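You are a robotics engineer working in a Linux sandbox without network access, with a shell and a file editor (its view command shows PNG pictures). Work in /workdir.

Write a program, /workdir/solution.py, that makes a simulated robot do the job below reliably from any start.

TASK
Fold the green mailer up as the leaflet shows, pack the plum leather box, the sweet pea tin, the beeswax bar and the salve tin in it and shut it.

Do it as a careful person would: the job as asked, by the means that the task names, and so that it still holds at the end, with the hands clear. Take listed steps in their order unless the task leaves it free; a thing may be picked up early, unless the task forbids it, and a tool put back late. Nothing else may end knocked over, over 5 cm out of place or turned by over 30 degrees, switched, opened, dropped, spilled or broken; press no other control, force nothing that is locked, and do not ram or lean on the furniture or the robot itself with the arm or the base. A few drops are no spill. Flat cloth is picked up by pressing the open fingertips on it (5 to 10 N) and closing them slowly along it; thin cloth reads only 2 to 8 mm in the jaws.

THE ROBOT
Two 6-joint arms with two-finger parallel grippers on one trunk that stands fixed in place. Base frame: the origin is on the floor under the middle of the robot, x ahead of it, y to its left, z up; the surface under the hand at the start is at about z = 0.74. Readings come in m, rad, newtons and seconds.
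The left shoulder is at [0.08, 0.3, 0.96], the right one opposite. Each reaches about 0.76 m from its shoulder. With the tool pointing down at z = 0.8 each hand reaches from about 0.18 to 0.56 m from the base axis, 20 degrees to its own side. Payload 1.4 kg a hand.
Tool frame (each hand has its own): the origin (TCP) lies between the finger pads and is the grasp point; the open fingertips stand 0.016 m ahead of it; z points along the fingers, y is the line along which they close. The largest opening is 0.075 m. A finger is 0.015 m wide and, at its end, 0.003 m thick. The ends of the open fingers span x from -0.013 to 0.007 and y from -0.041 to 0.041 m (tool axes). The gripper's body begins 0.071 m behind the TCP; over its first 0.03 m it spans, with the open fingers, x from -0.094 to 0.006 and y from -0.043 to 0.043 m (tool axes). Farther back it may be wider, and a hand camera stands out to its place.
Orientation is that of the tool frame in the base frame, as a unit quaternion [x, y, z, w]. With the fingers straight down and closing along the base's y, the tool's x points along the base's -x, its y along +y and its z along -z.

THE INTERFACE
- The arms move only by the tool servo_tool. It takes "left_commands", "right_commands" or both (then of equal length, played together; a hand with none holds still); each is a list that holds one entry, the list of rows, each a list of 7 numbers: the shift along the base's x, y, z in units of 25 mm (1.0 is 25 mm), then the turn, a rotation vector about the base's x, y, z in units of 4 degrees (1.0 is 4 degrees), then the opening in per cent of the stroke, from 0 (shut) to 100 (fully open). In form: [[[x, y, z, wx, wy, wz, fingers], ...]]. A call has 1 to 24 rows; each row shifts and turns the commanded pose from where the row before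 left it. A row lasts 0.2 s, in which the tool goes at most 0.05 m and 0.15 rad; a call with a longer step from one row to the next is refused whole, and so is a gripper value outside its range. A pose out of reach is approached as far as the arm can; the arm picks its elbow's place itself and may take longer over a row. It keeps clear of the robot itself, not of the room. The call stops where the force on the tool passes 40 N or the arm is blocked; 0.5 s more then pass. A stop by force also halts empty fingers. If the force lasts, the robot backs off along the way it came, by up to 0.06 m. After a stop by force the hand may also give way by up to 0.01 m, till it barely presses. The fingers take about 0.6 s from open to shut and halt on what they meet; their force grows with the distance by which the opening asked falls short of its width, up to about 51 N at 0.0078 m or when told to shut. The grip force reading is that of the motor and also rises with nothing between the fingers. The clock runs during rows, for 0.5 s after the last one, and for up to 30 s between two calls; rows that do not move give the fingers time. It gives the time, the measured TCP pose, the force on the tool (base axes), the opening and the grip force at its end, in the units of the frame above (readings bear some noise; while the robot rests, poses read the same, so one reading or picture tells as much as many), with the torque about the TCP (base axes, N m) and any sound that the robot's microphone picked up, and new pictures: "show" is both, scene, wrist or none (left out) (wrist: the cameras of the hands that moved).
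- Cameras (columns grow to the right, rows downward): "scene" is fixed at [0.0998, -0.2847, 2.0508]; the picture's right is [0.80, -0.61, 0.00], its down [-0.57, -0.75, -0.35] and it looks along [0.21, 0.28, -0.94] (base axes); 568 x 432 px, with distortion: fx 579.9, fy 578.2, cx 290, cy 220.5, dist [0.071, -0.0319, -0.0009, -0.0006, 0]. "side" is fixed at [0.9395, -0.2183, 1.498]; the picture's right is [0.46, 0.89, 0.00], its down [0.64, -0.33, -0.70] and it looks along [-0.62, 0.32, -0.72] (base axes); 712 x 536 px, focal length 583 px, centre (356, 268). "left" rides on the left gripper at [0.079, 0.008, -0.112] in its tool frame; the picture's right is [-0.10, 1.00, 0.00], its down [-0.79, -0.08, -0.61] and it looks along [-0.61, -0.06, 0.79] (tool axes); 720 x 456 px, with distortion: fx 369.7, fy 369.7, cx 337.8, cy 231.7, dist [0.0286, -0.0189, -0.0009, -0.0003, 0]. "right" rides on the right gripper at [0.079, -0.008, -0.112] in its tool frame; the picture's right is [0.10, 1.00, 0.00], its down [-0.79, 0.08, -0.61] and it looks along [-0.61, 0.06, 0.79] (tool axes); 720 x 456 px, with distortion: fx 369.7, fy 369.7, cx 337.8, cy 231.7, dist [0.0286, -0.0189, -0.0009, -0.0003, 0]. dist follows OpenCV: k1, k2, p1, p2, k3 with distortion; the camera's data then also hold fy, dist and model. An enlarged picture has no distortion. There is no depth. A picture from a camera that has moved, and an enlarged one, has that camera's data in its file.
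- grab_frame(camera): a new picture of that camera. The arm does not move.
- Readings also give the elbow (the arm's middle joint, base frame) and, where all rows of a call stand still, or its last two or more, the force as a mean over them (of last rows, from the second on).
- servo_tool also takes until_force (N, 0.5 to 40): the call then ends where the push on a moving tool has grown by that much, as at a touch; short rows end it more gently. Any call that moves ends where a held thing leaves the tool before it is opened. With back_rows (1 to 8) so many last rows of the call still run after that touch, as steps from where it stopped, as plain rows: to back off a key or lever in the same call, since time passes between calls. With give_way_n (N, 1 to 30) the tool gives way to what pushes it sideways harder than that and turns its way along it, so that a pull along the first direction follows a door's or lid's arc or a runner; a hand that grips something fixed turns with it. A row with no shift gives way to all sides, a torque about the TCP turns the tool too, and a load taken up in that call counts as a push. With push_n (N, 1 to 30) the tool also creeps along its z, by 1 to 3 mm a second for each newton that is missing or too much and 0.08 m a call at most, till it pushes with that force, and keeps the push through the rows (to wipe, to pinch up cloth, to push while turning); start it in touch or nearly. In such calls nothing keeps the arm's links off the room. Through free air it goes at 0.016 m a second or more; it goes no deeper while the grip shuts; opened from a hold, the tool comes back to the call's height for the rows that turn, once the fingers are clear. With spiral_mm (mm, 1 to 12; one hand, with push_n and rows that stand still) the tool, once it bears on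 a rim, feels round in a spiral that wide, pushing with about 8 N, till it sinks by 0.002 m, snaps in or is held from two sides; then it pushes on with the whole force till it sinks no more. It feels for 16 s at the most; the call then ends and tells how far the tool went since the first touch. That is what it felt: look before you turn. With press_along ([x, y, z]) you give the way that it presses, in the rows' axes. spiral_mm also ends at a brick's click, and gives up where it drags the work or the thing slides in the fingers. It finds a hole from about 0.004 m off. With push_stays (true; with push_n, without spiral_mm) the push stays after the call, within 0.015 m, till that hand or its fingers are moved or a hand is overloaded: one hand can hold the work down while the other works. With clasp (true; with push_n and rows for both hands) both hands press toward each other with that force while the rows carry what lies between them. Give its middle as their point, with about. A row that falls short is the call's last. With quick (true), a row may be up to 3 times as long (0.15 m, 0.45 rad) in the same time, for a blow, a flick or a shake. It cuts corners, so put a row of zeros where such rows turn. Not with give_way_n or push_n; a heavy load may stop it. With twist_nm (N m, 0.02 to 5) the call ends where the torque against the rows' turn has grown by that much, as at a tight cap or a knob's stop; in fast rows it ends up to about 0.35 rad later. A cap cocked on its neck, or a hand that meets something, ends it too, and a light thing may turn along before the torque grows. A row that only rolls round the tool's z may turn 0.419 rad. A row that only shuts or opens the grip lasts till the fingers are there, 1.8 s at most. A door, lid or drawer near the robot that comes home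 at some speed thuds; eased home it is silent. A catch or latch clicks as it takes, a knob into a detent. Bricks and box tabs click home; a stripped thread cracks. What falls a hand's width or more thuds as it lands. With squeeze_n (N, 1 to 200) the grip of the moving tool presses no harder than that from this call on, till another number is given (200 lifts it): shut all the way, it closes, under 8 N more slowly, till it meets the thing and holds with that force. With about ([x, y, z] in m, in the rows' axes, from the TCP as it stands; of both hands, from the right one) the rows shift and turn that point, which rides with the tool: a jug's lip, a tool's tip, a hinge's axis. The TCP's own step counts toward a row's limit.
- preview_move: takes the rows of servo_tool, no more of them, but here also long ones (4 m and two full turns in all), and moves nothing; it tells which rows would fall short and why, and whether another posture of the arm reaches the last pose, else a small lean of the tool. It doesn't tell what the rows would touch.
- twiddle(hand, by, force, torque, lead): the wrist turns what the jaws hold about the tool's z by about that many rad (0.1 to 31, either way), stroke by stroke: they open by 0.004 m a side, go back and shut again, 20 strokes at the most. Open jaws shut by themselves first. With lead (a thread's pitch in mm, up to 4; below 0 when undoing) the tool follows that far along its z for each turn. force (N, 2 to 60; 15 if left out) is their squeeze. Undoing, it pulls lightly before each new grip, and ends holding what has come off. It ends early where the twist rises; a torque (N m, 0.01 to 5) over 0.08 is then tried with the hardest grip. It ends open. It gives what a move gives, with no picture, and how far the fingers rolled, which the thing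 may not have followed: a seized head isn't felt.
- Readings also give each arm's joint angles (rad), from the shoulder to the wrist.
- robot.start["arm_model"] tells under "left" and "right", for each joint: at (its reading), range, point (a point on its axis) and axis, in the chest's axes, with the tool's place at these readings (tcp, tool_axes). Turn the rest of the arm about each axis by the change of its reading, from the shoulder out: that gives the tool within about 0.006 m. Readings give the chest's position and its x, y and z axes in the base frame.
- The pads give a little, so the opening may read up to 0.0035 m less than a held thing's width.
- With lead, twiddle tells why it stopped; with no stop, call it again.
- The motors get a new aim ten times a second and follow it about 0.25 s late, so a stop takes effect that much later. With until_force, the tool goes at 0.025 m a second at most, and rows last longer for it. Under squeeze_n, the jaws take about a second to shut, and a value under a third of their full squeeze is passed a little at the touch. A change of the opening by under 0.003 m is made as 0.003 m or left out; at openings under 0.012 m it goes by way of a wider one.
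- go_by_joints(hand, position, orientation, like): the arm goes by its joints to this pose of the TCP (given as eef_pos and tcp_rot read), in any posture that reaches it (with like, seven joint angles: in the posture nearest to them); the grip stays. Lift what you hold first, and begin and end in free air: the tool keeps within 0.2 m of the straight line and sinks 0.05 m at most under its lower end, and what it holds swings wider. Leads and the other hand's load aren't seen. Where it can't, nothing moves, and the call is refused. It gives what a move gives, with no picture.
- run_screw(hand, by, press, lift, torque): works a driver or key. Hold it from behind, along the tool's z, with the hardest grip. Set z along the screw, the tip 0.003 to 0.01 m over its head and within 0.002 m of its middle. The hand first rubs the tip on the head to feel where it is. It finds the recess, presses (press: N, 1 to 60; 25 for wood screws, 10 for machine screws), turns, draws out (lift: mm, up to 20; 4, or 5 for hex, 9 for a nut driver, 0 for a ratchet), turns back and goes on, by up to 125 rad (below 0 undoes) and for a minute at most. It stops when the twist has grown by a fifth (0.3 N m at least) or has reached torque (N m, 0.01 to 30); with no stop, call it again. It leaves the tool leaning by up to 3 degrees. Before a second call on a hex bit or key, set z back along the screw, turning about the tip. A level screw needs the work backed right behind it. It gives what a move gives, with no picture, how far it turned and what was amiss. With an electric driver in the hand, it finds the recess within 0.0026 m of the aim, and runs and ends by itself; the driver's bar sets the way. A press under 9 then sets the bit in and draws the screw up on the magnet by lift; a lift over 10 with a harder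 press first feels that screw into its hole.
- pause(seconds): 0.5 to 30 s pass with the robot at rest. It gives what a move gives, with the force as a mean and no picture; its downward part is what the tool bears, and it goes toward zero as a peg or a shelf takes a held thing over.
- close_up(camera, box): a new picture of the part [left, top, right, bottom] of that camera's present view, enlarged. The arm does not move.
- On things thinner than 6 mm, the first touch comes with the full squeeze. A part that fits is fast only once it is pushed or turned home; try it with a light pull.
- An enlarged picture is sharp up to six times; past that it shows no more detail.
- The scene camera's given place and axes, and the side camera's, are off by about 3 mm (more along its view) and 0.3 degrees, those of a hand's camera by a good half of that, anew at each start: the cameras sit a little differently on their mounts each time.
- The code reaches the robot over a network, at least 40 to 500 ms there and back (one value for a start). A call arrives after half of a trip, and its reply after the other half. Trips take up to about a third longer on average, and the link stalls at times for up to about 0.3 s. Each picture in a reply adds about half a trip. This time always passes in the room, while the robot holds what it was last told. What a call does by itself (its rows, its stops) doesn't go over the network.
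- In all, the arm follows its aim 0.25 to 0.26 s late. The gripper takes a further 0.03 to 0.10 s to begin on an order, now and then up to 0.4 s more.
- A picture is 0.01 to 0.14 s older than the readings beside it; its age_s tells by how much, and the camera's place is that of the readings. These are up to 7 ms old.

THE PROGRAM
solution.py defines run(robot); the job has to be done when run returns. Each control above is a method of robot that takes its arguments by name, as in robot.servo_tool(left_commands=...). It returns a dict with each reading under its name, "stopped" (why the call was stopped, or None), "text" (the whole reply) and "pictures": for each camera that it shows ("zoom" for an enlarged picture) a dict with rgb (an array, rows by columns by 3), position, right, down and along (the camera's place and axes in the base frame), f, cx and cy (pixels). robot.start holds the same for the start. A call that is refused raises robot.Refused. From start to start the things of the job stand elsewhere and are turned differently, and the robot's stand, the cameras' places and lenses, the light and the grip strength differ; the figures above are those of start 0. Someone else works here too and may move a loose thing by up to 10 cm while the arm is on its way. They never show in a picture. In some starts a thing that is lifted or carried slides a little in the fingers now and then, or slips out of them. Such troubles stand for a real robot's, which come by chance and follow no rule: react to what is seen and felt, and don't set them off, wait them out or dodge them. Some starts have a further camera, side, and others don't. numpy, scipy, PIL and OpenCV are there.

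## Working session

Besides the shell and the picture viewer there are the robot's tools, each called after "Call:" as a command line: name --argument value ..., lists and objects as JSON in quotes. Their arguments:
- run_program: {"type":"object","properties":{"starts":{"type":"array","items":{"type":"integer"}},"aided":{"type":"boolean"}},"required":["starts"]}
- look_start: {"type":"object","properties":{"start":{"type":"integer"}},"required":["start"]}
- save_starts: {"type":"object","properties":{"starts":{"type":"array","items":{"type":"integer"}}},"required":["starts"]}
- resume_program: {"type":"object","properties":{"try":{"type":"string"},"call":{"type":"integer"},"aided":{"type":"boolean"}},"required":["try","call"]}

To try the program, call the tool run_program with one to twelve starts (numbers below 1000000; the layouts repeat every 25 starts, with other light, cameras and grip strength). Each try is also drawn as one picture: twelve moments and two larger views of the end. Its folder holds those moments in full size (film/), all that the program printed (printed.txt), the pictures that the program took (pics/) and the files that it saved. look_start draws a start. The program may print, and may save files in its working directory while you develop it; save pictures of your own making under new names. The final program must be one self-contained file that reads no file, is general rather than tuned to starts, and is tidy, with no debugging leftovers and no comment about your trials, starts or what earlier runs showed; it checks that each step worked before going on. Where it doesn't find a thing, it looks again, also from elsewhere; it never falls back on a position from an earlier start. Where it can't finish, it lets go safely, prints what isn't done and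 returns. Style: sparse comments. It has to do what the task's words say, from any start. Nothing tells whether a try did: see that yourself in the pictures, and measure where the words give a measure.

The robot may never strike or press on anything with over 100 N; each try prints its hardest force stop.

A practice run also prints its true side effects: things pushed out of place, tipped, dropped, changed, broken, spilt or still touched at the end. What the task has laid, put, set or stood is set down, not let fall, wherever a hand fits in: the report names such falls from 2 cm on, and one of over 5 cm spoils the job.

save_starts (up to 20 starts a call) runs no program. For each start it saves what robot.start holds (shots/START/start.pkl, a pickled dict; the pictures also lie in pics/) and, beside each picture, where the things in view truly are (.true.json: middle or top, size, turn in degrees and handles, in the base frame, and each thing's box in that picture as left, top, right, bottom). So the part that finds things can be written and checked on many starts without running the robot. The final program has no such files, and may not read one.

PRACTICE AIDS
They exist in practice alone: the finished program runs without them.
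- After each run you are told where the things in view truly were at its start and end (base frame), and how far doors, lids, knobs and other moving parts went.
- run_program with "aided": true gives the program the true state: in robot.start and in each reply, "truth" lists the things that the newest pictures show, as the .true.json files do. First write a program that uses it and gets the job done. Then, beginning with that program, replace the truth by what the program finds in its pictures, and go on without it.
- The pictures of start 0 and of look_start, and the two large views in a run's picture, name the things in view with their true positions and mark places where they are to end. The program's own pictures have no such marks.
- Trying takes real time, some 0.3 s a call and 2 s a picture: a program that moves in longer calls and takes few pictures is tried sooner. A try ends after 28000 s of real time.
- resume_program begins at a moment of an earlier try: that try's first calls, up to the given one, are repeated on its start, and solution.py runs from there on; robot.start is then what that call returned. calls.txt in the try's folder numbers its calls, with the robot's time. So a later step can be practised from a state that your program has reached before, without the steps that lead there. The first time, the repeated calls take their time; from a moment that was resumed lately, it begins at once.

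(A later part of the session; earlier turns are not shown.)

```bash
cd /workdir && cat src/a_core.py src/b_model.py src/c_space.py
```

```text
import cv2
import numpy as np
from scipy.spatial.transform import Rotation as Rot

HANDS = ('left', 'right')
SIDE = {'left': 1, 'right': -1}
OTHER = {'left': 'right', 'right': 'left'}
EX, EY, EZ = np.eye(3)
TABLE_Z = 0.74
rad, deg = np.radians, np.degrees


class Failure(Exception):
    pass


def mm(*values):
    return np.array(values, float) / 1000


def unit(v):
    return np.asarray(v, float) / np.linalg.norm(v)


def rot(axis, angle):
    return cv2.Rodrigues(np.asarray(axis, float) * float(angle))[0]


def rotvec(R):
    return Rot.from_matrix(R).as_rotvec()


def pose(R=np.eye(3), p=(0, 0, 0)):
    T = np.zeros(np.broadcast_shapes(np.shape(R)[:-2], np.shape(p)[:-1]) + (4, 4))
    T[..., :3, :3], T[..., :3, 3], T[..., 3, 3] = R, p, 1
    return T


def inv(T):
    return pose(T[:3, :3].T, -T[:3, :3].T @ T[:3, 3])


def apply(T, X):
    return np.asarray(X, float) @ T[:3, :3].T + T[:3, 3]


def hinge(point, axis, angle):
    R = rot(axis, angle)
    return pose(R, point - R @ point)


def shifted(T, by):
    return pose(p=by) @ T


def between(A, B, t):
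    turn = rotvec(B[:3, :3] @ A[:3, :3].T)
    return pose(rot(turn, t) @ A[:3, :3], A[:3, 3] + t * (B[:3, 3] - A[:3, 3]))


def distance(A, B):
    return np.linalg.norm(A[:3, 3] - B[:3, 3]), np.linalg.norm(rotvec(A[:3, :3] @ B[:3, :3].T))


def heading(T):
    return np.arctan2(T[1, 0], T[0, 0])


def steps(first, last, size):
    return np.linspace(first, last, max(2, int(np.ceil(abs(last - first) / size)) + 1))


# The arm, described with the upper arm upright, the forearm level and the tool pointing down.
Q_REF = np.array([0, 0, 0.5, 0.5, 0.5, 0]) * np.pi
Q_MIN = np.array([-2.583, -1.536, 0.035, -1.536, 0.035, -2.059])
Q_MAX = np.array([3.019, 2.059, 3.054, 1.536, 3.107, 2.059])
JOINT_XZ = [(0.06, 0.919), (0.08, 0.96), (0.08, 1.224), (0.325, 1.284), (0.325, 1.21), (0.325, 1.175)]
UPPER_ARM, FOREARM = 0.264, np.hypot(0.245, 0.06)
DOWN = np.diag([-1.0, 1.0, -1.0])
TIP = mm(0, 0, 16)
STROKE = 0.075


def joint_frames(hand, q):
    """Tool pose, and a point and the axis of each joint."""
    s = SIDE[hand]
    T, points, axes = np.eye(4), [], []
    for (x, z), axis, angle in zip(JOINT_XZ, (-s * EZ, EY, EY, EY, s * EX, s * EZ), q - Q_REF):
        point = np.array([x, 0.3 * s, z])
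        points.append(apply(T, point))
        axes.append(T[:3, :3] @ axis)
        T = T @ hinge(point, axis, angle)
    return T @ pose(DOWN, (0.281, 0.3 * s, 1.0437)), np.array(points), np.array(axes)


def solve_joints(hand, T):
    """Elbow-up joint angles for tool poses; the elbow's angle is negative where the arm is too short."""
    s = SIDE[hand]
    x, y, z = np.moveaxis(T[..., :3, :] @ (-0.044, 0, -0.1663, 1) - (0.06, 0.3 * s, 0.96), -1, 0)
    yaw = np.arctan2(y, x)
    R = T[..., :3, :3] @ DOWN
    cos, sin = np.cos(yaw)[..., None], np.sin(yaw)[..., None]
    ahead, across = cos * R[..., 0, :] + sin * R[..., 1, :], cos * R[..., 1, :] - sin * R[..., 0, :]
    pitch = np.arctan2(ahead[..., 2], R[..., 2, 2])
    lean = -np.arcsin(np.clip(across[..., 2], -1, 1))
    roll = np.arctan2(across[..., 0], across[..., 1])
    u, v = np.hypot(x, y) - 0.02 + 0.074 * np.sin(pitch), z + 0.074 * np.cos(pitch)
    c = (u * u + v * v - UPPER_ARM ** 2 - FOREARM ** 2) / (2 * UPPER_ARM * FOREARM)
    bend = np.arccos(np.clip(c, -1, 1))
    shoulder = np.arctan2(u, v) - np.arctan2(FOREARM * np.sin(bend), UPPER_ARM + FOREARM * np.cos(bend))
    elbow = np.where(c > 1, -c, bend + np.arctan2(0.06, 0.245))
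    return np.stack([-s * yaw, shoulder, elbow, pitch + np.pi - shoulder - elbow, np.pi / 2 + s * lean, s * roll], -1)


def joint_room(q):
    return np.minimum(np.minimum(q - Q_MIN, Q_MAX - q).min(-1), q[..., 2] - 0.5)


# The blank, in its own frame: origin under the middle of the floor, x toward the lid, y to the left.
CARD = 0.0028


class Panel:
    def __init__(self, parent, point, axis, outline, holes=()):
        self.parent, self.axis, self.point = parent, np.array(axis, float), mm(*point, 500 * CARD)
        self.rings = [np.array(ring, float) / 1000 for ring in (outline, *holes)]
        hull = cv2.convexHull(np.array(outline, np.float32))[:, 0] / 1000
        sides = np.roll(hull, -1, 0) - hull
        self.walls = np.c_[sides[:, 1], -sides[:, 0]] / np.linalg.norm(sides, axis=1)[:, None]
        self.limits = (self.walls * hull).sum(1)
        spots, normals = [], []
        for k, ring in enumerate(self.rings):
            ahead = np.roll(ring, -1, 0)
            sense = np.sign((ring[:, 0] * ahead[:, 1] - ring[:, 1] * ahead[:, 0]).sum()) * (-1 if k else 1)
            for a, b in zip(ring, ahead):
                n = int(round(np.linalg.norm(b - a) / 0.005))
                for t in (np.arange(n) + 0.5) / max(n, 1):
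                    spots.append([*(a + t * (b - a)), 0])
                    normals.append(sense * unit([b[1] - a[1], a[0] - b[0], 0]))
        self.spots, self.normals = np.array(spots), np.array(normals)

    def beyond(self, flat):
        return (self.walls @ flat.T - self.limits[:, None]).max(0)


def make_panels():
    def both(half):
        return half + [(x, -y) for x, y in half[::-1]]

    def wide(half):
        return half + [(-x, y) for x, y in half[::-1]]

    slots = [[(a * 21.5, b * 98.8), (a * 49, b * 98.8), (a * 49, b * 104), (a * 21.5, b * 104)]
             for a in (1, -1) for b in (1, -1)]
    panels = {
        'floor': Panel(None, (0, 0), EZ, both([(-66.5, 108.2), (66.5, 108.2)]), slots),
        'front': Panel('floor', (-66.5, 0), EY, both(
            [(-123.3, 2), (-124.8, 5.6), (-128.4, 9.5), (-134, 11.3), (-134, 105), (-66.5, 105)])),
        'back': Panel('floor', (66.5, 0), -EY, both([(66.5, 105), (134.2, 105)])),
        'lid': Panel('back', (134.2, 0), -EY, both([(134.2, 97.5), (263.5, 97.5)])),
        'tuck': Panel('lid', (263.5, 0), -EY, both(
            [(263.5, 91.8), (302, 91.8), (311, 90.3), (317.7, 86.5), (323.3, 78.8), (325, 70)]))}
    ear = [(70, 104.8), (70, 162.5), (73.5, 166.6), (116, 166.6), (129, 142.5), (131.3, 104.8)]
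    for hand, s in SIDE.items():
        for name, parent, at, outline in (
                ('front ear', 'front', 104.8, [(-x, y) for x, y in ear]),
                ('back ear', 'back', 104.8, ear),
                ('outer', 'floor', 108.2, wide([(68, 108.2), (68, 176.3)])),
                ('top', hand + ' outer', 176.3, wide([(64, 176.3), (64, 183.1)])),
                ('inner', hand + ' top', 183.1, wide([(62.8, 183.1), (60.5, 248.3)])),
                ('wing', 'lid', 96, [(137, 96), (139, 106.5), (143, 115), (151, 126), (162.3, 136.3),
                                     (191.8, 155.2), (235.8, 155.2), (257.6, 96)])):
            panels[f'{hand} {name}'] = Panel(parent, (0, s * at), s * EX, [(x, s * y) for x, y in outline])
    for name, panel in panels.items():
        outside = (panel.spots + 0.0007 * panel.normals)[:, :2]
        panel.cut = np.all([other.beyond(outside) > 0 for other in panels.values() if other is not panel], 0)
        panel.chain = [] if panel.parent is None else panels[panel.parent].chain + [name]
    return panels


PANELS = make_panels()
FOLDS = [name for name in PANELS if name != 'floor']


def panel_poses(M, angles):
    """Pose of each panel, from the floor's pose and the fold angles in degrees."""
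    poses = {'floor': M}
    for name in FOLDS:
        panel = PANELS[name]
        poses[name] = poses[panel.parent] @ hinge(panel.point, panel.axis, rad(angles.get(name, 0)))
    return poses


def first_hit(eye, targets, poses, skip=None):
    """How far along each ray (1 at its target) the first panel lies."""
    nearest = np.full(len(targets), np.inf)
    for name, T in poses.items():
        if name != skip:
            start = (eye - T[:3, 3]) @ T[:3, :3]
            rays = (targets - eye) @ T[:3, :3]
            t = (np.clip(start[2], 0, CARD) - start[2]) / (rays[:, 2] + 1e-12)
            hit = (t > 0) & (PANELS[name].beyond(start[:2] + t[:, None] * rays[:, :2]) < 0)
            nearest[hit] = np.minimum(nearest[hit], t[hit])
    return nearest


def finger_balls():
    """Rows of x, y (outward from the pad), z and radius in mm."""
    balls = []
    for z, r, n in ((14.5, 1.5, 3), (8, 2, 3), (0, 2.4, 4), (-10, 3, 5), (-22, 5, 5), (-36, 8, 5), (-52, 11, 5), (-64, 12, 5)):
        slant = max(-94, -6 - (16 - z) * 88 / 73)
        for t in np.linspace(0, 1, n):
            thick = max(min(r, 3), r * (1 - 0.4 * t))
            balls.append((6 - r + t * (slant + 1.5 * thick - 6 + r), thick, z, thick))
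    return balls


def tool_balls(hand, finger, rail):
    """Centres, radii and the jaw that carries each."""
    eye = np.array([90, 8 * SIDE[hand], -122])
    balls = [(x, jaw * y, z, r, jaw) for x, y, z, r in finger for jaw in (1, -1)]
    balls += [(*ball, 0) for ball in rail]
    balls += [(-44, 0, -115, 32, 0), (-44, 0, -140, 33, 0), (-44, 0, -170, 42, 0), (*eye, 20, 0)]
    balls += [(*(eye * (t, t, 1)), 10, 0) for t in (0, 0.22, 0.44, 0.66)]
    balls = np.array(balls, float)
    return balls[:, :3] / 1000, balls[:, 3] / 1000, balls[:, 4]


FINE = {hand: tool_balls(hand, finger_balls(),
                         [(x, y, -86, 15) for x in (-79, -56, -32, -9) for y in (-28, 0, 28)]
                         + [(x, y, -78, 7) for x in (-87, -1) for y in (-36, 36)]) for hand in HANDS}
COARSE = {hand: tool_balls(hand, [(-3, 2, 4, 13), (-17, 5, -22, 24), (-16, 9, -52, 24), (-48, 8, -48, 22), (-78, 8, -62, 18)],
                           [(x, y, -86, 27) for x in (-72, -16) for y in (-21, 21)]) for hand in HANDS}
LINK_RADII = mm(42, 42, 34, 34, 34, 34, 46, 38, 38, 38)


def body(hand, T, gap, model):
    """Centres and radii of balls that cover the hand and the arm, for several tool poses."""
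    centres, radii, jaws = model[hand]
    centres = centres + np.outer(jaws * gap / 2, EY)
    q = solve_joints(hand, T)
    yaw, pitch = -SIDE[hand] * q[:, 0], q[:, 1:4].sum(1) - np.pi

    def slanted(angle):
        return np.c_[np.sin(angle) * np.cos(yaw), np.sin(angle) * np.sin(yaw), np.cos(angle)]

    wrist = T[:, :3] @ (-0.044, 0, -0.1663, 1)
    top = wrist + 0.074 * slanted(pitch)
    shoulder = (0.06, 0.3 * SIDE[hand], 0.96) + 0.02 * slanted(0 * yaw + np.pi / 2)
    elbow = shoulder + UPPER_ARM * slanted(q[:, 1])
    links = [(wrist + top) / 2] + [top + t * (elbow - top) for t in np.linspace(0, 1, 6)]
    links += [elbow + t * (shoulder - elbow) for t in (0.25, 0.5, 0.75)]
    tool = centres @ T[:, :3, :3].transpose(0, 2, 1) + T[:, None, :3, 3]
    return np.concatenate([tool, np.stack(links, 1)], 1), np.r_[radii, LINK_RADII]


def box_distance(X, T, half):
    beyond = np.abs(apply(inv(T), X)) - half
    return np.linalg.norm(np.maximum(beyond, 0), axis=-1) + np.minimum(beyond.max(-1), 0)


STAND = [(pose(p=(0.025, 0, 0.82)), mm(135, 440, 30)), (pose(p=(-0.1, 0, 1.2)), mm(40, 40, 400))]
MARGINS = np.r_[np.clip(0.14 * np.linalg.norm(FINE['left'][0] - TIP, axis=1) - 0.003, -0.002, 0.014), np.full(10, 0.02)]
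ARM_MARGIN = 0.028
TIGHT = 60


class Space:
    """What a hand keeps clear of: the table, panels, boxes, the robot's stand and the other arm."""

    def __init__(self, panels, boxes=(), arm=None):
        self.panels, self.boxes, self.arm = panels, list(boxes), arm

    def beside(self, hand, poses, gap):
        centres, radii = body(hand, np.reshape(poses, (-1, 4, 4)), gap, COARSE)
        return Space(self.panels, self.boxes, (centres.reshape(-1, 3), np.tile(radii, len(centres))))

    def room(self, X, reach):
        room = X[:, 2] - TABLE_Z
        for T, half in self.boxes:
            near = np.flatnonzero(X[:, 2] < T[2, 3] + np.abs(T[2, :3]) @ half + reach)
            room[near] = np.minimum(room[near], box_distance(X[near], T, half))
        for name, T in self.panels.items():
            off = np.abs(X @ T[:3, 2] - T[:3, 3] @ T[:3, 2] - CARD / 2) - CARD / 2
            near = np.flatnonzero(off < reach)
            flat = (X[near] - T[:3, 3]) @ T[:3, :2]
            beyond = PANELS[name].beyond(flat)
            room[near] = np.minimum(room[near], np.hypot(np.maximum(beyond, 0), np.maximum(off[near], 0)))
        return room

    def cost(self, hand, T, gap, extra=0.0):
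        """Roughly the square, in mm, of how much room is missing at each tool pose; over TIGHT is too little."""
        cost = (np.maximum(0.16 - joint_room(solve_joints(hand, T)), 0) * 75) ** 2
        live = np.flatnonzero(cost < 400)
        cost[cost >= 400] = 1e4
        if not len(live):
            return cost
        X, radii = body(hand, T[live], gap, COARSE)
        lack = np.zeros(X.shape[:2])
        for box in STAND:
            lack[:, :-3] = np.maximum(lack[:, :-3], radii[:-3] + 0.016 - box_distance(X[:, :-3], *box))
        if self.arm:
            flat, (centres, sizes) = X.reshape(-1, 3).astype(np.float32), self.arm
            apart = np.sqrt(np.abs((flat ** 2).sum(1) + (centres ** 2).sum(1).astype(np.float32)[:, None]
                                   - 2 * centres.astype(np.float32) @ flat.T)) - sizes.astype(np.float32)[:, None]
            lack = np.maximum(lack, radii + ARM_MARGIN + extra - apart.min(0).reshape(lack.shape))
        cost[live] += (600 * lack.max(1)) ** 2
        live = live[cost[live] < 400]
        X, radii = body(hand, T[live], gap, FINE)
        reach = np.tile(radii + MARGINS + extra, len(live))
        lack = 1000 * np.maximum(reach - self.room(X.reshape(-1, 3), reach), 0).reshape(X.shape[:2])
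        cost[live] += 0.7 * lack.max(1, initial=0) ** 2 + 0.15 * (lack ** 2).sum(1)
        return cost


def orientations():
    k = np.arange(190) + 0.5
    tilt, bearing = np.arccos(1 - 1.1 * k / len(k)), k * np.pi * (3 - 5 ** 0.5)
    leans = Rot.from_rotvec(np.c_[np.cos(bearing), np.sin(bearing), 0 * k] * tilt[:, None]).as_matrix()
    return np.array([lean @ rot(EZ, roll) @ DOWN for lean in leans for roll in rad(np.arange(0, 360, 15))])


ORIENTATIONS = orientations()
JITTER = Rot.from_rotvec(np.r_[[[0, 0, 0]], np.random.default_rng(0).normal(0, rad(4), (120, 3))]).as_matrix()


class Station:
    """A moment of a stroke: place(R) gives the tool poses for orientations R, and what each costs."""

    def __init__(self, place, space, gap=0.0, push=(0, 0, 0)):
        self.place, self.space, self.gap, self.push = place, space, gap, push


def steer(hand, stations):
    """Tool poses through the stations that keep the most room and turn little, and the worst cost among them."""
    options = [ORIENTATIONS] * len(stations)
    for _ in range(3):
        layers, total = [], None
        for station, R in zip(stations, options):
            T, wish = station.place(R)
            T, wish = T[wish < 200], wish[wish < 200]
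            cost = station.space.cost(hand, T, station.gap)
            keep = np.flatnonzero(cost < 400)
            if not len(keep):
                return None, np.inf
            T, cost, own = T[keep], cost[keep], (cost + wish)[keep]
            came = None
            if layers:
                agree = (T[:, :3, :3].reshape(-1, 9) @ layers[-1][0][:, :3, :3].reshape(-1, 9).T).astype(np.float32)
                turn = (3 - agree) * deg(1) ** 2
                through = total.astype(np.float32) + 0.02 * turn + 2 * np.maximum(turn - 22 ** 2, 0)
                came = through.argmin(1)
                own = own + through[np.arange(len(came)), came]
            layers.append((T, cost, came))
            total = own
        k, path, worst = total.argmin(), [], 0
        for T, cost, came in layers[::-1]:
            path.insert(0, T[k])
            worst = max(worst, cost[k])
            k = None if came is None else came[k]
        options = [JITTER @ T[:3, :3] for T in path]
    if max(distance(A, B)[1] for A, B in zip(path, path[1:])) > rad(30):
        worst = max(worst, 2 * TIGHT)
    return path, worst


def choose(hand, strokes, gaps, spaces, wish):
    """The best of several whole strokes (stroke, station, 4, 4), and its worst cost."""
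    worst, total = np.zeros(len(strokes)), np.array(wish, float)
    for k, (gap, space) in enumerate(zip(gaps, spaces)):
        live = np.flatnonzero(worst < 400)
        cost = space.cost(hand, strokes[live, k], gap)
        worst[live] = np.maximum(worst[live], cost)
        total[live] += cost / len(gaps)
    best = np.argmin(total + worst)
    return best, worst[best]


def joint_line(hand, A, B):
    a, b = solve_joints(hand, A), solve_joints(hand, B)
    shift, turn = distance(A, B)
    n = int(np.ceil(max(shift / 0.02, turn / 0.09, np.abs(a - b).max() / 0.1, 1)))
    return [joint_frames(hand, a + t * (b - a))[0] for t in np.arange(1, n + 1) / n]


def route(hand, A, B, gap, space):
    """A clear way between two tool poses, as a list of poses, or None."""
    extra = 0.008
    allowed = max(20, 10 + 1.3 * space.cost(hand, np.array([A, B]), gap, extra).max())
    random = np.random.default_rng(1)

    def leg(C, D):
        line = joint_line(hand, C, D)
        return line if space.cost(hand, np.array(line), gap, extra).max() < allowed else None

    def exits(T):
        found = [T]
        for length in (0.04, 0.08, 0.13):
            for way in (EZ, -T[:3, 2], unit(EZ + SIDE[hand] * EY), SIDE[hand] * EY, unit(EZ - EX)):
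                C = shifted(T, length * way)
                if space.cost(hand, np.array([C]), gap, extra)[0] < 20 and leg(T, C):
                    found.append(C)
        return found

    direct = leg(A, B)
    if direct:
        return direct
    starts, ends = exits(A), exits(B)
    ways = [(C, D) for C in starts for D in ends]
    ways.sort(key=lambda way: sum(distance(*pair)[0] for pair in zip((A, *way), (*way, B))))
    ways = ways[1:40]
    for k in range(150):
        C, D = starts[random.integers(len(starts))], ends[random.integers(len(ends))]
        via = between(C, D, random.uniform(0.2, 0.8))
        spread = 0.03 + 0.0008 * k
        via = pose(rot(random.normal(0, 4 * spread, 3), 1) @ via[:3, :3],
                   via[:3, 3] + spread * (random.normal(0, 1, 3) + EZ + SIDE[hand] * EY / 2))
        if space.cost(hand, np.array([via]), gap, extra)[0] < 20:
            ways.append((C, via, D))
    for way in ways:
        if all(leg(C, D) for C, D in zip(way, way[1:])):
            return [T for C, D in zip((A, *way), (*way, B)) if C is not D for T in joint_line(hand, C, D)]
    return None
```

```bash
cd /workdir && cat src/d_view.py old/c_motion.py src/x_base.py
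```

```text
CORNERS = np.array([[a, b, c] for a in (-1, 1) for b in (-1, 1) for c in (-1, 1)])


class View:
    """A picture with its camera, and its pixels sorted by colour."""

    def __init__(self, camera, picture, joints):
        self.camera, self.joints = camera, joints
        axes = np.c_[picture['right'], picture['down'], picture['along']]
        self.T = self.given = pose(Rot.from_matrix(axes).as_matrix(), picture['position'])
        self.f = np.array([picture['f'], picture.get('fy') or picture['f']])
        self.c = np.array([picture['cx'], picture['cy']]) - 0.5
        self.dist = np.zeros(5) if picture.get('dist') is None else np.array(picture['dist'], float)
        self.rgb = cv2.GaussianBlur(np.asarray(picture['rgb'], np.float32), (0, 0), 0.7)
        self.shape = self.rgb.shape[:2]
        r, g, b = cv2.split(self.rgb)
        self.tint = g - np.maximum(r, b)
        self.green = self.tint / (self.rgb.max(-1) + 12)
        self.hidden = np.zeros(self.shape, np.uint8)

    def pixels(self, X):
        """Pixels of points given in the camera's frame."""
        z = np.maximum(X[..., 2], 0.004)
        x, y = X[..., 0] / z, X[..., 1] / z
        k1, k2, p1, p2, k3 = self.dist
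        r2 = np.minimum(x * x + y * y, 1.8)
        g = 1 + r2 * (k1 + r2 * (k2 + r2 * k3))
        xy = np.stack([x * g + p1 * 2 * x * y + p2 * (r2 + 2 * x * x), y * g + p1 * (r2 + 2 * y * y) + p2 * 2 * x * y], -1)
        return xy * self.f + self.c

    def project(self, X):
        return self.pixels(apply(inv(self.T), X))

    def depth(self, X):
        return (X - self.T[:3, 3]) @ self.T[:3, 2]

    def sample(self, image, uv, outside=0):
        flat = np.ascontiguousarray(uv, np.float32).reshape(-1, 2)
        padded = np.resize(flat, (max(1, -(-len(flat) // 1000)), 1000, 2))
        got = cv2.remap(image, padded, None, cv2.INTER_LINEAR, borderMode=cv2.BORDER_CONSTANT, borderValue=outside)
        return got.reshape((-1,) + image.shape[2:])[:len(flat)].reshape(uv.shape[:-1] + image.shape[2:])

    def shows(self, uv):
        return self.sample(self.hidden, uv, 1) == 0

    def hide(self, balls, boxes):
        self.hidden[:] = 0
        for X, radii in balls:
            for uv, z, r in zip(self.project(X), self.depth(X), radii):
                if z > r + 0.03 and np.abs(uv).max() < 3000:
                    cv2.circle(self.hidden, tuple(np.round(uv).astype(int)), int(self.f[0] * (1.15 * r + 0.003) / z), 1, -1)
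        for T, half in boxes:
            X = apply(T, CORNERS * half)
            if self.depth(X).min() > 0.03:
                cv2.fillConvexPoly(self.hidden, cv2.convexHull(np.clip(self.project(X), -9e3, 9e3).astype(np.int32)), 1)

    def edges(self, poses, names):
        """For each panel: the points where its face should be seen to end, and the way out in the picture."""
        eye, found = self.T[:3, 3], []
        for name in names:
            panel, T = PANELS[name], poses[name]
            spots = panel.spots + CARD * EZ * (apply(inv(T), eye)[2] > 0)
            X, out = apply(T, spots), panel.normals @ T[:3, :3].T
            sight = eye - X
            sight /= np.linalg.norm(sight, axis=1)[:, None]
            uv, scale = self.project(X), self.f[0] / np.maximum(self.depth(X), 0.01)
            along = np.cross(T[:3, 2], out)
            t = self.project(X + 0.001 * along) - uv
            n = np.c_[t[:, 1], -t[:, 0]] / (np.linalg.norm(t, axis=1)[:, None] + 1e-9)
            n *= np.where(((self.project(X + 0.001 * out) - uv) * n).sum(1) < 0, -1, 1)[:, None]
            ok = (self.depth(X) > 0.04) & self.shows(uv) & (np.abs(sight @ T[:3, 2]) * scale > 70)
            across = np.cross(along, sight)
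            across *= (np.sign((across * out).sum(1)) / (np.linalg.norm(across, axis=1) + 1e-9))[:, None]
            rim = np.abs((across @ T[:3, 2])) * CARD * scale * ((sight * out).sum(1) > 0) * panel.cut
            found.append((name, spots[ok], X[ok], uv[ok], n[ok], across[ok] / scale[ok, None], rim[ok]))
        edges = []
        for name, spots, X, uv, n, pixel, rim in found:
            if len(X):
                front = first_hit(eye, np.r_[X - 2 * pixel, X + 2.5 * pixel], poses, name).reshape(2, -1)
                ok = (front.min(0) > 0.998) & ((rim > 1.3) | (front[1] == np.inf))
                edges.append((name, spots[ok], uv[ok], n[ok]))
        return edges

    def green_ends(self, uv, n, reach):
        """How far along n the nearest end of the green lies; nan where there is none within reach."""
        most = int(reach.max())
        offsets = np.arange(-most - 3, most + 4)
        line = uv[:, None] + offsets[:, None] * n[:, None]
        green, tint, clear = self.sample(self.green, line), self.sample(self.tint, line), self.shows(line)
        drop = tint[:, 2:-4] - tint[:, 4:-2]
        before, after = np.maximum(green[:, :-6], green[:, 1:-5]), np.minimum(green[:, 4:-2], green[:, 5:-1])
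        good = (before > 0.06) & (after < 0.45 * before) & clear[:, :-6] & clear[:, 6:] & (drop > 3)
        good[:, 1:-1] &= (drop[:, 1:-1] >= drop[:, :-2]) & (drop[:, 1:-1] > drop[:, 2:])
        good[:, [0, -1]] = False
        good &= np.abs(offsets[3:-3]) <= reach[:, None]
        k = np.clip(np.where(good, np.abs(offsets[3:-3]), 1e3).argmin(1), 1, 2 * most - 1)
        a, b, c = (drop[np.arange(len(k)), k + d] for d in (-1, 0, 1))
        return np.where(good.any(1), offsets[k + 3] + 0.5 * (a - c) / np.minimum(a - 2 * b + c, -1e-6), np.nan)


def twists(axes, points):
    return np.c_[axes, np.cross(points, axes)]


def slides(axes):
    return np.c_[np.zeros((len(axes), 3)), axes]


def nudge(T, d):
    return T @ pose(rot(d[3:], 1), d[:3])


class Belief:
    """What is known of the joints' offsets, the cameras' places, the mailer's place and its fold angles."""

    def __init__(self):
        def mount(shift, turn):
            return [shift / 1000] * 3 + [rad(turn)] * 3

        parts = {'place': [0.015, 0.015, rad(3)], 'scene': mount(6, 0.35), 'side': mount(6, 0.35)}
        for hand in HANDS:
            parts.update({hand + ' joints': rad([1, 1, 1.3, 2, 2, 2]), hand: mount(1.7, 0.2), hand + ' play': mount(0.6, 0.12)})
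        parts.update({name: [rad(0.1)] for name in FOLDS})
        ends = np.cumsum([len(part) for part in parts.values()])
        self.at = {name: slice(end - len(part), end) for (name, part), end in zip(parts.items(), ends)}
        self.first = np.concatenate(list(parts.values()))
        self.x, self.P = np.zeros(ends[-1]), np.diag(self.first ** 2)

    def __getitem__(self, name):
        return self.x[self.at[name]]

    def set(self, name, value, sigma):
        at = self.at[name]
        self.x[at], self.P[at], self.P[:, at] = value, 0, 0
        self.P[at, at] = np.diag(np.broadcast_to(np.square(sigma), at.stop - at.start))

    def loosen(self, name, sigma):
        at = self.at[name]
        self.P[at, at] += np.diag(np.broadcast_to(np.square(sigma), at.stop - at.start))

    def doubt(self, name):
        return np.sqrt(np.diag(self.P)[self.at[name]])

    @property
    def M(self):
        x, y, yaw = self['place']
        return pose(rot(EZ, yaw), (x, y, TABLE_Z))

    @property
    def angles(self):
        return {name: deg(self[name][0]) for name in FOLDS}

    def poses(self, changes=None):
        return panel_poses(self.M, {**self.angles, **(changes or {})})

    def tool(self, hand, q):
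        return joint_frames(hand, q + self[hand + ' joints'])[0]

    def aim(self, view):
        """Put the view's camera where it is believed to be; returns how each unknown moves the world in it."""
        camera, moves = view.camera, np.zeros((len(self.x), 6))
        if camera in HANDS:
            q = view.joints[camera]
            T, points, axes = joint_frames(camera, q + self[camera + ' joints'])
            view.T = nudge(T @ inv(joint_frames(camera, q)[0]) @ view.given, self[camera] + self[camera + ' play'])
            moves[self.at[camera + ' joints']] = -twists(axes, points)
        else:
            view.T = nudge(view.given, self[camera])
        axes = view.T[:3, :3].T
        for name in (camera, camera + ' play'):
            if name in self.at:
                moves[self.at[name]] = -np.r_[slides(axes), twists(axes, view.T[:3, 3])]
        moves[self.at['place']] = np.r_[slides([EX, EY]), twists([EZ], self.M[:3, 3])]
        return moves

    def rows(self, view, moves, poses, name, spots, n):
        X = apply(poses[name], spots)
        uv = view.project(X)
        slope = np.stack([((view.project(X + 1e-4 * e) - uv) * n).sum(1) / 1e-4 for e in np.eye(3)], 1)
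        moves = moves.copy()
        for fold in PANELS[name].chain:
            T = poses[fold]
            moves[self.at[fold]] = twists([T[:3, :3] @ PANELS[fold].axis], apply(T, PANELS[fold].point))
        return np.c_[np.cross(X, slope), slope] @ moves.T, np.hypot(0.6, 0.0004 * np.linalg.norm(slope, axis=1))

    def fit(self, views, schedule=(1, 0.7, 0.5, 0.3, 0.17, 0.08, 0, 0)):
        """Fit all unknowns to the card's edges; returns for each panel how many were expected and found."""
        for hand in HANDS:
            self.set(hand + ' play', 0, self.first[self.at[hand + ' play']])
        prior, root = self.x.copy(), np.linalg.cholesky(self.P + 1e-14 * np.eye(len(self.x)))
        H, u = np.eye(len(prior)), np.zeros(len(prior))
        for share in schedule:
            poses, parts, tally = self.poses(), [], {name: np.zeros(2) for name in PANELS}
            for view in views:
                moves = self.aim(view)
                for name, spots, uv, n in view.edges(poses, PANELS):
                    if len(spots):
                        J, noise = self.rows(view, moves, poses, name, spots, n)
                        J = J @ root
                        reach = np.clip(2.5 * share * np.linalg.norm(J, axis=1), 2 + 2 * noise, 55)
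                        off = view.green_ends(uv, n, reach)
                        ok = np.isfinite(off)
                        tally[name] += len(ok), (np.abs(off[ok]) < 2.5 * noise[ok]).sum()
                        parts.append((J[ok], off[ok], np.maximum(noise, reach / 5)[ok]))
            if not parts:
                break
            J, off, scale = (np.concatenate(part) for part in zip(*parts))
            step = np.zeros(len(u))
            for _ in range(6):
                w = 0.25 / (scale ** 2 + (off - J @ step) ** 2)
                H = J.T @ (w[:, None] * J) + np.eye(len(u))
                step = np.linalg.solve(H, J.T @ (w * off) - u)
            u += step
            self.x = prior + root @ u
        self.P = root @ np.linalg.solve(H, root.T)
        for view in views:
            self.aim(view)
        return tally

    def probes(self, view):
        """Points that should look green (+1) and points round them that should not (-1), in the mailer's frame."""
        poses = self.poses()
        inner = [apply(poses[name], (panel.spots - 0.008 * panel.normals)[::4]) for name, panel in PANELS.items() if 'top' not in name]
        outer = [apply(poses[name], (panel.spots + 0.012 * panel.normals)[::3]) for name, panel in PANELS.items()]
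        inner, outer = np.concatenate(inner), np.concatenate(outer)
        outer = outer[first_hit(view.T[:3, 3], outer, poses) == np.inf]
        weights = np.r_[np.full(len(inner), 1 / len(inner)), np.full(len(outer), -1 / max(len(outer), 1))]
        return apply(inv(self.M), np.r_[inner, outer]), weights

    def search(self, views, span, turn):
        """Move the mailer to where its shape covers the green best; returns how well, from -1 to 1."""
        for step in (0.016, 0.004):
            shifts = np.arange(-span, span + 1e-6, step)
            shifts = np.stack(np.meshgrid(shifts, shifts, [0]), -1).reshape(-1, 1, 3)
            turns = steps(-turn, turn, 5 * step)
            score, seen = np.zeros((2, len(turns), len(shifts)))
            for view in views:
                X, weights = self.probes(view)
                green = np.clip(view.green / 0.05 - 1, -1, 1) * (view.hidden == 0)
                for k, angle in enumerate(turns):
                    uv = view.project(apply(self.M @ pose(rot(EZ, angle)), X) + shifts)
                    score[k] += view.sample(green, uv) @ weights
                    seen[k] += view.shows(uv) @ np.abs(weights)
            k, best = np.unravel_index((score / np.sqrt(seen + 0.3)).argmax(), score.shape)
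            self.x[self.at['place']] += (*shifts[best, 0, :2], turns[k])
            span, turn = step, 5 * step
        return score[k, best] / (seen[k, best] + 0.1)

    def scan(self, views, fold):
        """Set a fold to the angle at which the most of its edges are seen."""
        now, doubt = deg(self[fold][0]), deg(self.doubt(fold)[0])
        names = [name for name, panel in PANELS.items() if fold in panel.chain]
        angles, scores = steps(max(now - 3 * doubt, -20), min(now + 3 * doubt, 180), 3), []
        for angle in angles:
            poses, score = self.poses({fold: angle}), -((angle - now) / doubt) ** 2 / 2
            for view in views:
                edges = view.edges(poses, names)
                if sum(len(edge[1]) for edge in edges):
                    X = np.concatenate([apply(poses[name], spots) for name, spots, _, _ in edges])
                    uv, n = (np.concatenate([edge[k] for edge in edges]) for k in (2, 3))
                    reach = 2 + 0.002 * view.f[0] / view.depth(X)
                    off = np.nan_to_num(view.green_ends(uv, n, reach), nan=99)
                    score += (np.maximum(1 - (off / reach) ** 2, 0) - 0.4).sum()
            scores.append(score)
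        self.set(fold, rad(angles[np.argmax(scores)]), rad(min(doubt, 4)))


STIFFNESS = np.array([80, 80, 80, 10, 10, 10.0])
STROKE = 0.075


class Failure(Exception):
    pass


def jacobian(hand, q, point):
    T, points, axes = joint_frames(hand, q)
    return np.cross(axes, apply(T, point) - points).T, axes.T


def weight_torques(hand, q):
    T, points, axes = joint_frames(hand, q)
    masses = ((1.4, points[1:3].mean(0), 2), (1.0, points[2:4].mean(0), 3),
              (0.45, points[4], 4), (0.9, apply(T, (-0.044, 0, -0.09)), 6))
    torques = np.zeros(6)
    for mass, centre, n in masses:
        torques[:n] += (np.cross(centre - points[:n], -9.81 * mass * EZ) * axes[:n]).sum(1)
    return torques


class Aim:
    """A wanted true tool pose, with the jaws' opening in m and the force that the fingertips are to exert."""

    def __init__(self, T, gap=None, push=(0, 0, 0)):
        self.T, self.gap, self.push = T, gap, np.array(push, float)


class Arm:
    """Turns wanted poses into commands that allow for the joints' offsets, friction and softness."""

    def __init__(self, hand, reading):
        self.hand = hand
        self.offset = np.zeros(6)
        self.read(reading)
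        self.resync()
        self.aim = Aim(self.T, min(self.gap, STROKE))

    def read(self, reading):
        self.q = np.delete(reading[self.hand + '_joint angles'], 2)
        self.gap = reading[self.hand + '_finger_gap']
        self.force = np.array(reading[self.hand + '_ft_force'])

    def resync(self):
        self.wanted, self.way, self.trim = self.q.copy(), np.zeros(6), np.zeros(6)
        self.sent = joint_frames(self.hand, self.q)[0]

    def error(self, q):
        return self.offset

    @property
    def T(self):
        return joint_frames(self.hand, self.q + self.error(self.q))[0]

    def friction(self, q):
        band = np.array([0.007, 0.005, 0.015, 0.012, 0.014, 0.011])
        band[1] += 0.0021 * abs(weight_torques(self.hand, q)[1])
        return band

    def command(self, aim):
        q = solve_joints(self.hand, aim.T)
        if q is None:
            raise Failure(f'the {self.hand} hand cannot reach that far')
        q = q - self.error(q)
        moved = q - self.wanted
        self.way = np.clip(self.way + moved / 0.002, -1, 1)
        self.trim *= np.exp(-np.abs(moved) / 0.03)
        self.wanted, self.aim = q, aim
        press = jacobian(self.hand, q, (-0.003, 0, 0.016))[0].T @ aim.push / STIFFNESS
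        return joint_frames(self.hand, np.clip(q + self.way * self.friction(q) + self.trim + press, Q_MIN, Q_MAX))[0]

    def correct(self):
        """Lean on each joint that has stuck short of its place."""
        miss = self.wanted - self.q
        off = np.abs(miss) > np.array([1.5, 1.5, 1.5, 3, 3, 8]) / 1000
        turned = off & (np.sign(miss) != self.way)
        self.trim = np.where(turned, 0, self.trim + off * np.clip(miss, -0.012, 0.012))
        self.way = np.where(off, np.sign(miss), self.way)

    def rows_to(self, T, gap, n):
        shift = (T[:3, 3] - self.sent[:3, 3]) / 0.025 / n
        turn = deg(rotvec(T[:3, :3] @ self.sent[:3, :3].T)) / 4 / n
        self.sent = T
        return [[float(v) for v in (*shift, *turn, np.clip(100 * gap / STROKE, 0, 100))]] * n


def distance(A, B):
    return np.linalg.norm(A[:3, 3] - B[:3, 3]), np.linalg.norm(rotvec(A[:3, :3] @ B[:3, :3].T))


class Rig:
    def __init__(self, robot):
        self.robot = robot
        self.arms = {hand: Arm(hand, robot.start) for hand in HANDS}

    def call(self, control, **arguments):
        reply = getattr(self.robot, control)(**arguments)
        if 'left_joint angles' in reply:
            for arm in self.arms.values():
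                arm.read(reply)
        return reply

    def move(self, paths, step=0.025, turn=0.11, rest=0, **options):
        """Take the hands together through their lists of aims; returns the last reply."""
        paths = {hand: list(path) if isinstance(path, (list, tuple)) else [path] for hand, path in paths.items()}
        last = {hand: self.arms[hand].aim for hand in paths}
        moments = []
        for k in range(max(map(len, paths.values()))):
            goal = {hand: path[min(k, len(path) - 1)] for hand, path in paths.items()}
            goal = {hand: Aim(a.T, last[hand].gap if a.gap is None else a.gap, a.push) for hand, a in goal.items()}
            spans = [distance(last[hand].T, goal[hand].T) for hand in paths]
            n = max(1, int(np.ceil(max(max(d / step, a / turn) for d, a in spans) - 1e-6)))
            for t in np.arange(1, n + 1) / n:
                moments.append({hand: Aim(between(last[hand].T, a.T, t), a.gap, last[hand].push + t * (a.push - last[hand].push))
                                for hand, a in goal.items()})
            last = goal
        moments += moments[-1:] * rest
        rows = {hand: [] for hand in paths}
        for moment in moments:
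            sent = {hand: self.arms[hand].command(aim) for hand, aim in moment.items()}
            spans = [distance(self.arms[hand].sent, T) for hand, T in sent.items()]
            n = max(1, int(np.ceil(max(max(d / 0.048, a / 0.145) for d, a in spans))))
            for hand, T in sent.items():
                rows[hand] += self.arms[hand].rows_to(T, moment[hand].gap, n)
        total = len(rows[hand])
        show = options.pop('show', None)
        for first in range(0, total, 24):
            arguments = {hand + '_commands': [r[first:first + 24]] for hand, r in rows.items()}
            if show and first + 24 >= total:
                arguments['show'] = show
            reply = self.call('servo_tool', **arguments, **options)
            if reply['stopped']:
                for hand in paths:
                    arm = self.arms[hand]
                    arm.resync()
                    arm.aim = Aim(arm.T, last[hand].gap)
                break
        return reply

    def settle(self, hands, within=0.0015, tries=3):
        for _ in range(tries):
            late = [hand for hand in hands if distance(self.arms[hand].T, self.arms[hand].aim.T)[0] > within]
            if not late:
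                return
            for hand in late:
                self.arms[hand].correct()
            self.move({hand: self.arms[hand].aim for hand in late})
import pickle, os
np.set_printoptions(suppress=True, precision=4, linewidth=200)
LOG = open('log.txt', 'w')
def log(*a):
    print(*a, file=LOG, flush=True)
OFF = {'left': rad([-0.27, 0.45, -0.45, 0.67, -0.08, -2.79]), 'right': rad([-0.81, 0.2, 0.74, -0.47, -1.59, 1.49])}
SHORT = lambda k: k.replace('left ', 'L').replace('right ', 'R').replace(' wall', '').replace('wall ', '').replace('lid wing', 'wing').replace('front ear', 'fe').replace('back ear', 'be')
def tool(down, across):
    z = unit(down); x = unit(np.asarray(across, float) - z * (z @ across))
    return np.c_[x, np.cross(z, x), z]
class X(Rig):
    def __init__(s, robot, M=None, off=None):
        super().__init__(robot)
        s.n = 0; s.M = M; s.cams = {k: {a: b for a, b in v.items() if a != 'rgb'} for k, v in (robot.start.get('pictures') or {}).items()}
        for h in HANDS:
            if off: s.arms[h].offset = off[h]; s.arms[h].aim.T = s.arms[h].T
    def checkpoint(s, name):
        d = dict(s.__dict__); d.pop('robot')
        d['arms'] = {h: {k: (v.__dict__ if isinstance(v, Aim) else v) for k, v in a.__dict__.items()} for h, a in s.arms.items()}
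        pickle.dump(d, open(f'ck_{name}.pkl', 'wb')); log('CHECKPOINT', name, s.n)
    @classmethod
    def restore(c, robot, f):
        s = c.__new__(c); s.__dict__.update(pickle.load(open(f, 'rb'))); s.robot = robot
        for h, d in list(s.arms.items()):
            a = Arm.__new__(Arm); a.__dict__.update(d); a.aim = Aim(**d['aim']); s.arms[h] = a
        return s
    def call(s, control, **k):
        r = super().call(control, **k); s.n += 1; s.r = {a: b for a, b in r.items() if a != 'pictures'}
        if control == 'servo_tool':
            extra = [l for l in r['text'].split('\n') if not l.startswith(('time', 'left_', 'right_', 'chest', 'left joints', 'right joints', 'truth')) and l]
            log(s.n, *[f"{h[0]} {s.tip(h).tolist()} e{((a.T[:3,3]-a.aim.T[:3,3])@s.M[:3,:3]*1000).round(0).astype(int).tolist()} F{a.force.round().astype(int).tolist()} g{a.gap*1000:.1f}" for h, a in s.arms.items() if h + '_commands' in k], r['stopped'] or '', extra or '')
        return r
    def sync(s, h):
        a = s.arms[h]; T = joint_frames(h, a.q)[0]
        r = s.call('go_by_joints', hand=h, position=T[:3, 3].tolist(), orientation=Rot.from_matrix(T[:3, :3]).as_quat().tolist())
        a.resync(); a.sent = T; a.aim = Aim(a.T, a.aim.gap); log('sync', h, r['time'], (a.T[:3,3]-T[:3,3]).round(4))
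    def tip(s, h):
        f = getattr(s, 'fing', {}).get(h, 0)
        return (apply(inv(s.M) @ s.arms[h].T, (-.003, f * s.arms[h].gap / 2, .016)) * 1000).round(1)
    def at(s, p, R, f=0, gap=.075, push=(0, 0, 0)):
        """aim with fingertip f (+1/-1, 0 middle) at p (mm, mailer frame)"""
        a = Aim(s.M @ pose(R, np.array(p) / 1000 - R @ np.array([-.003, f * gap / 2, .016])), gap, s.M[:3, :3] @ push); a.f = f
        return a
    def go(s, left=None, right=None, settle=False, **k):
        P = {h: v for h, v in (('left', left), ('right', right)) if v is not None}
        s.fing = getattr(s, 'fing', {})
        for h, v in P.items():
            for a in (v if isinstance(v, list) else [v]):
                s.fing[h] = getattr(a, 'f', 0)
                if joint_room(h, a.T) < .02: log('   TIGHT', h, solve_joints(h, a.T))
        r = s.move(P, **k)
        if settle: s.settle(P)
        return r
    def zoom(s, cam, X, size):
        if cam not in s.cams: s.cams[cam] = {a: b for a, b in s.call('grab_frame', camera=cam)['pictures'][cam].items() if a != 'rgb'}
        p = s.cams[cam]
        d = np.asarray(X) - p['position']; z = d @ p['along']
        u = p['cx'] + p['f'] * d @ p['right'] / z; v = p['cy'] + p['f'] * d @ p['down'] / z
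        H, W = (432, 568) if cam == 'scene' else (536, 712)
        w = min(W, p['f'] * size / z); h = w * H / W
        u = np.clip(u, w / 2, W - w / 2); v = np.clip(v, h / 2, H - h / 2)
        return s.call('close_up', camera=cam, box=[int(u - w / 2), int(v - h / 2), int(u + w / 2), int(v + h / 2)])
    def truth(s, r):
        a = {SHORT(t['name'][13:]): t['now'] for t in r.get('truth', []) if 'now' in t}
        m = [t for t in r.get('truth', []) if t['name'] == 'green mailer']
        if m:
            s.trueM = pose(rot(EZ, rad(m[0]['yaw'] + 90)), m[0]['centre'][:2] + [.74])
            m = (apply(inv(s.M), m[0]['centre']) * 1000).round().astype(int).tolist(), round(deg(rotvec(s.trueM[:3, :3] @ s.M[:3, :3].T))[2]), m[0]['tilt']
        s.ang = getattr(s, 'ang', {}); s.ang.update(a)
        log('   TRUTH', s.n, m, ' '.join(f'{k}:{v:.0f}' for k, v in sorted(a.items()) if abs(v) > .6))
        return a
    def look(s, X=(0, 0, 30), size=.45, cams=('side',)):
        for c in cams:
            a = s.truth(s.zoom(c, apply(s.M, np.array(X) / 1000), size))
        return a
M2 = pose(rot(EZ, rad(-3)), (.376, .053, .74))
def guard(f):
    def run(robot):
        try: f(robot)
        except Exception:
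            import traceback; log(traceback.format_exc()[-900:])
    return run
```

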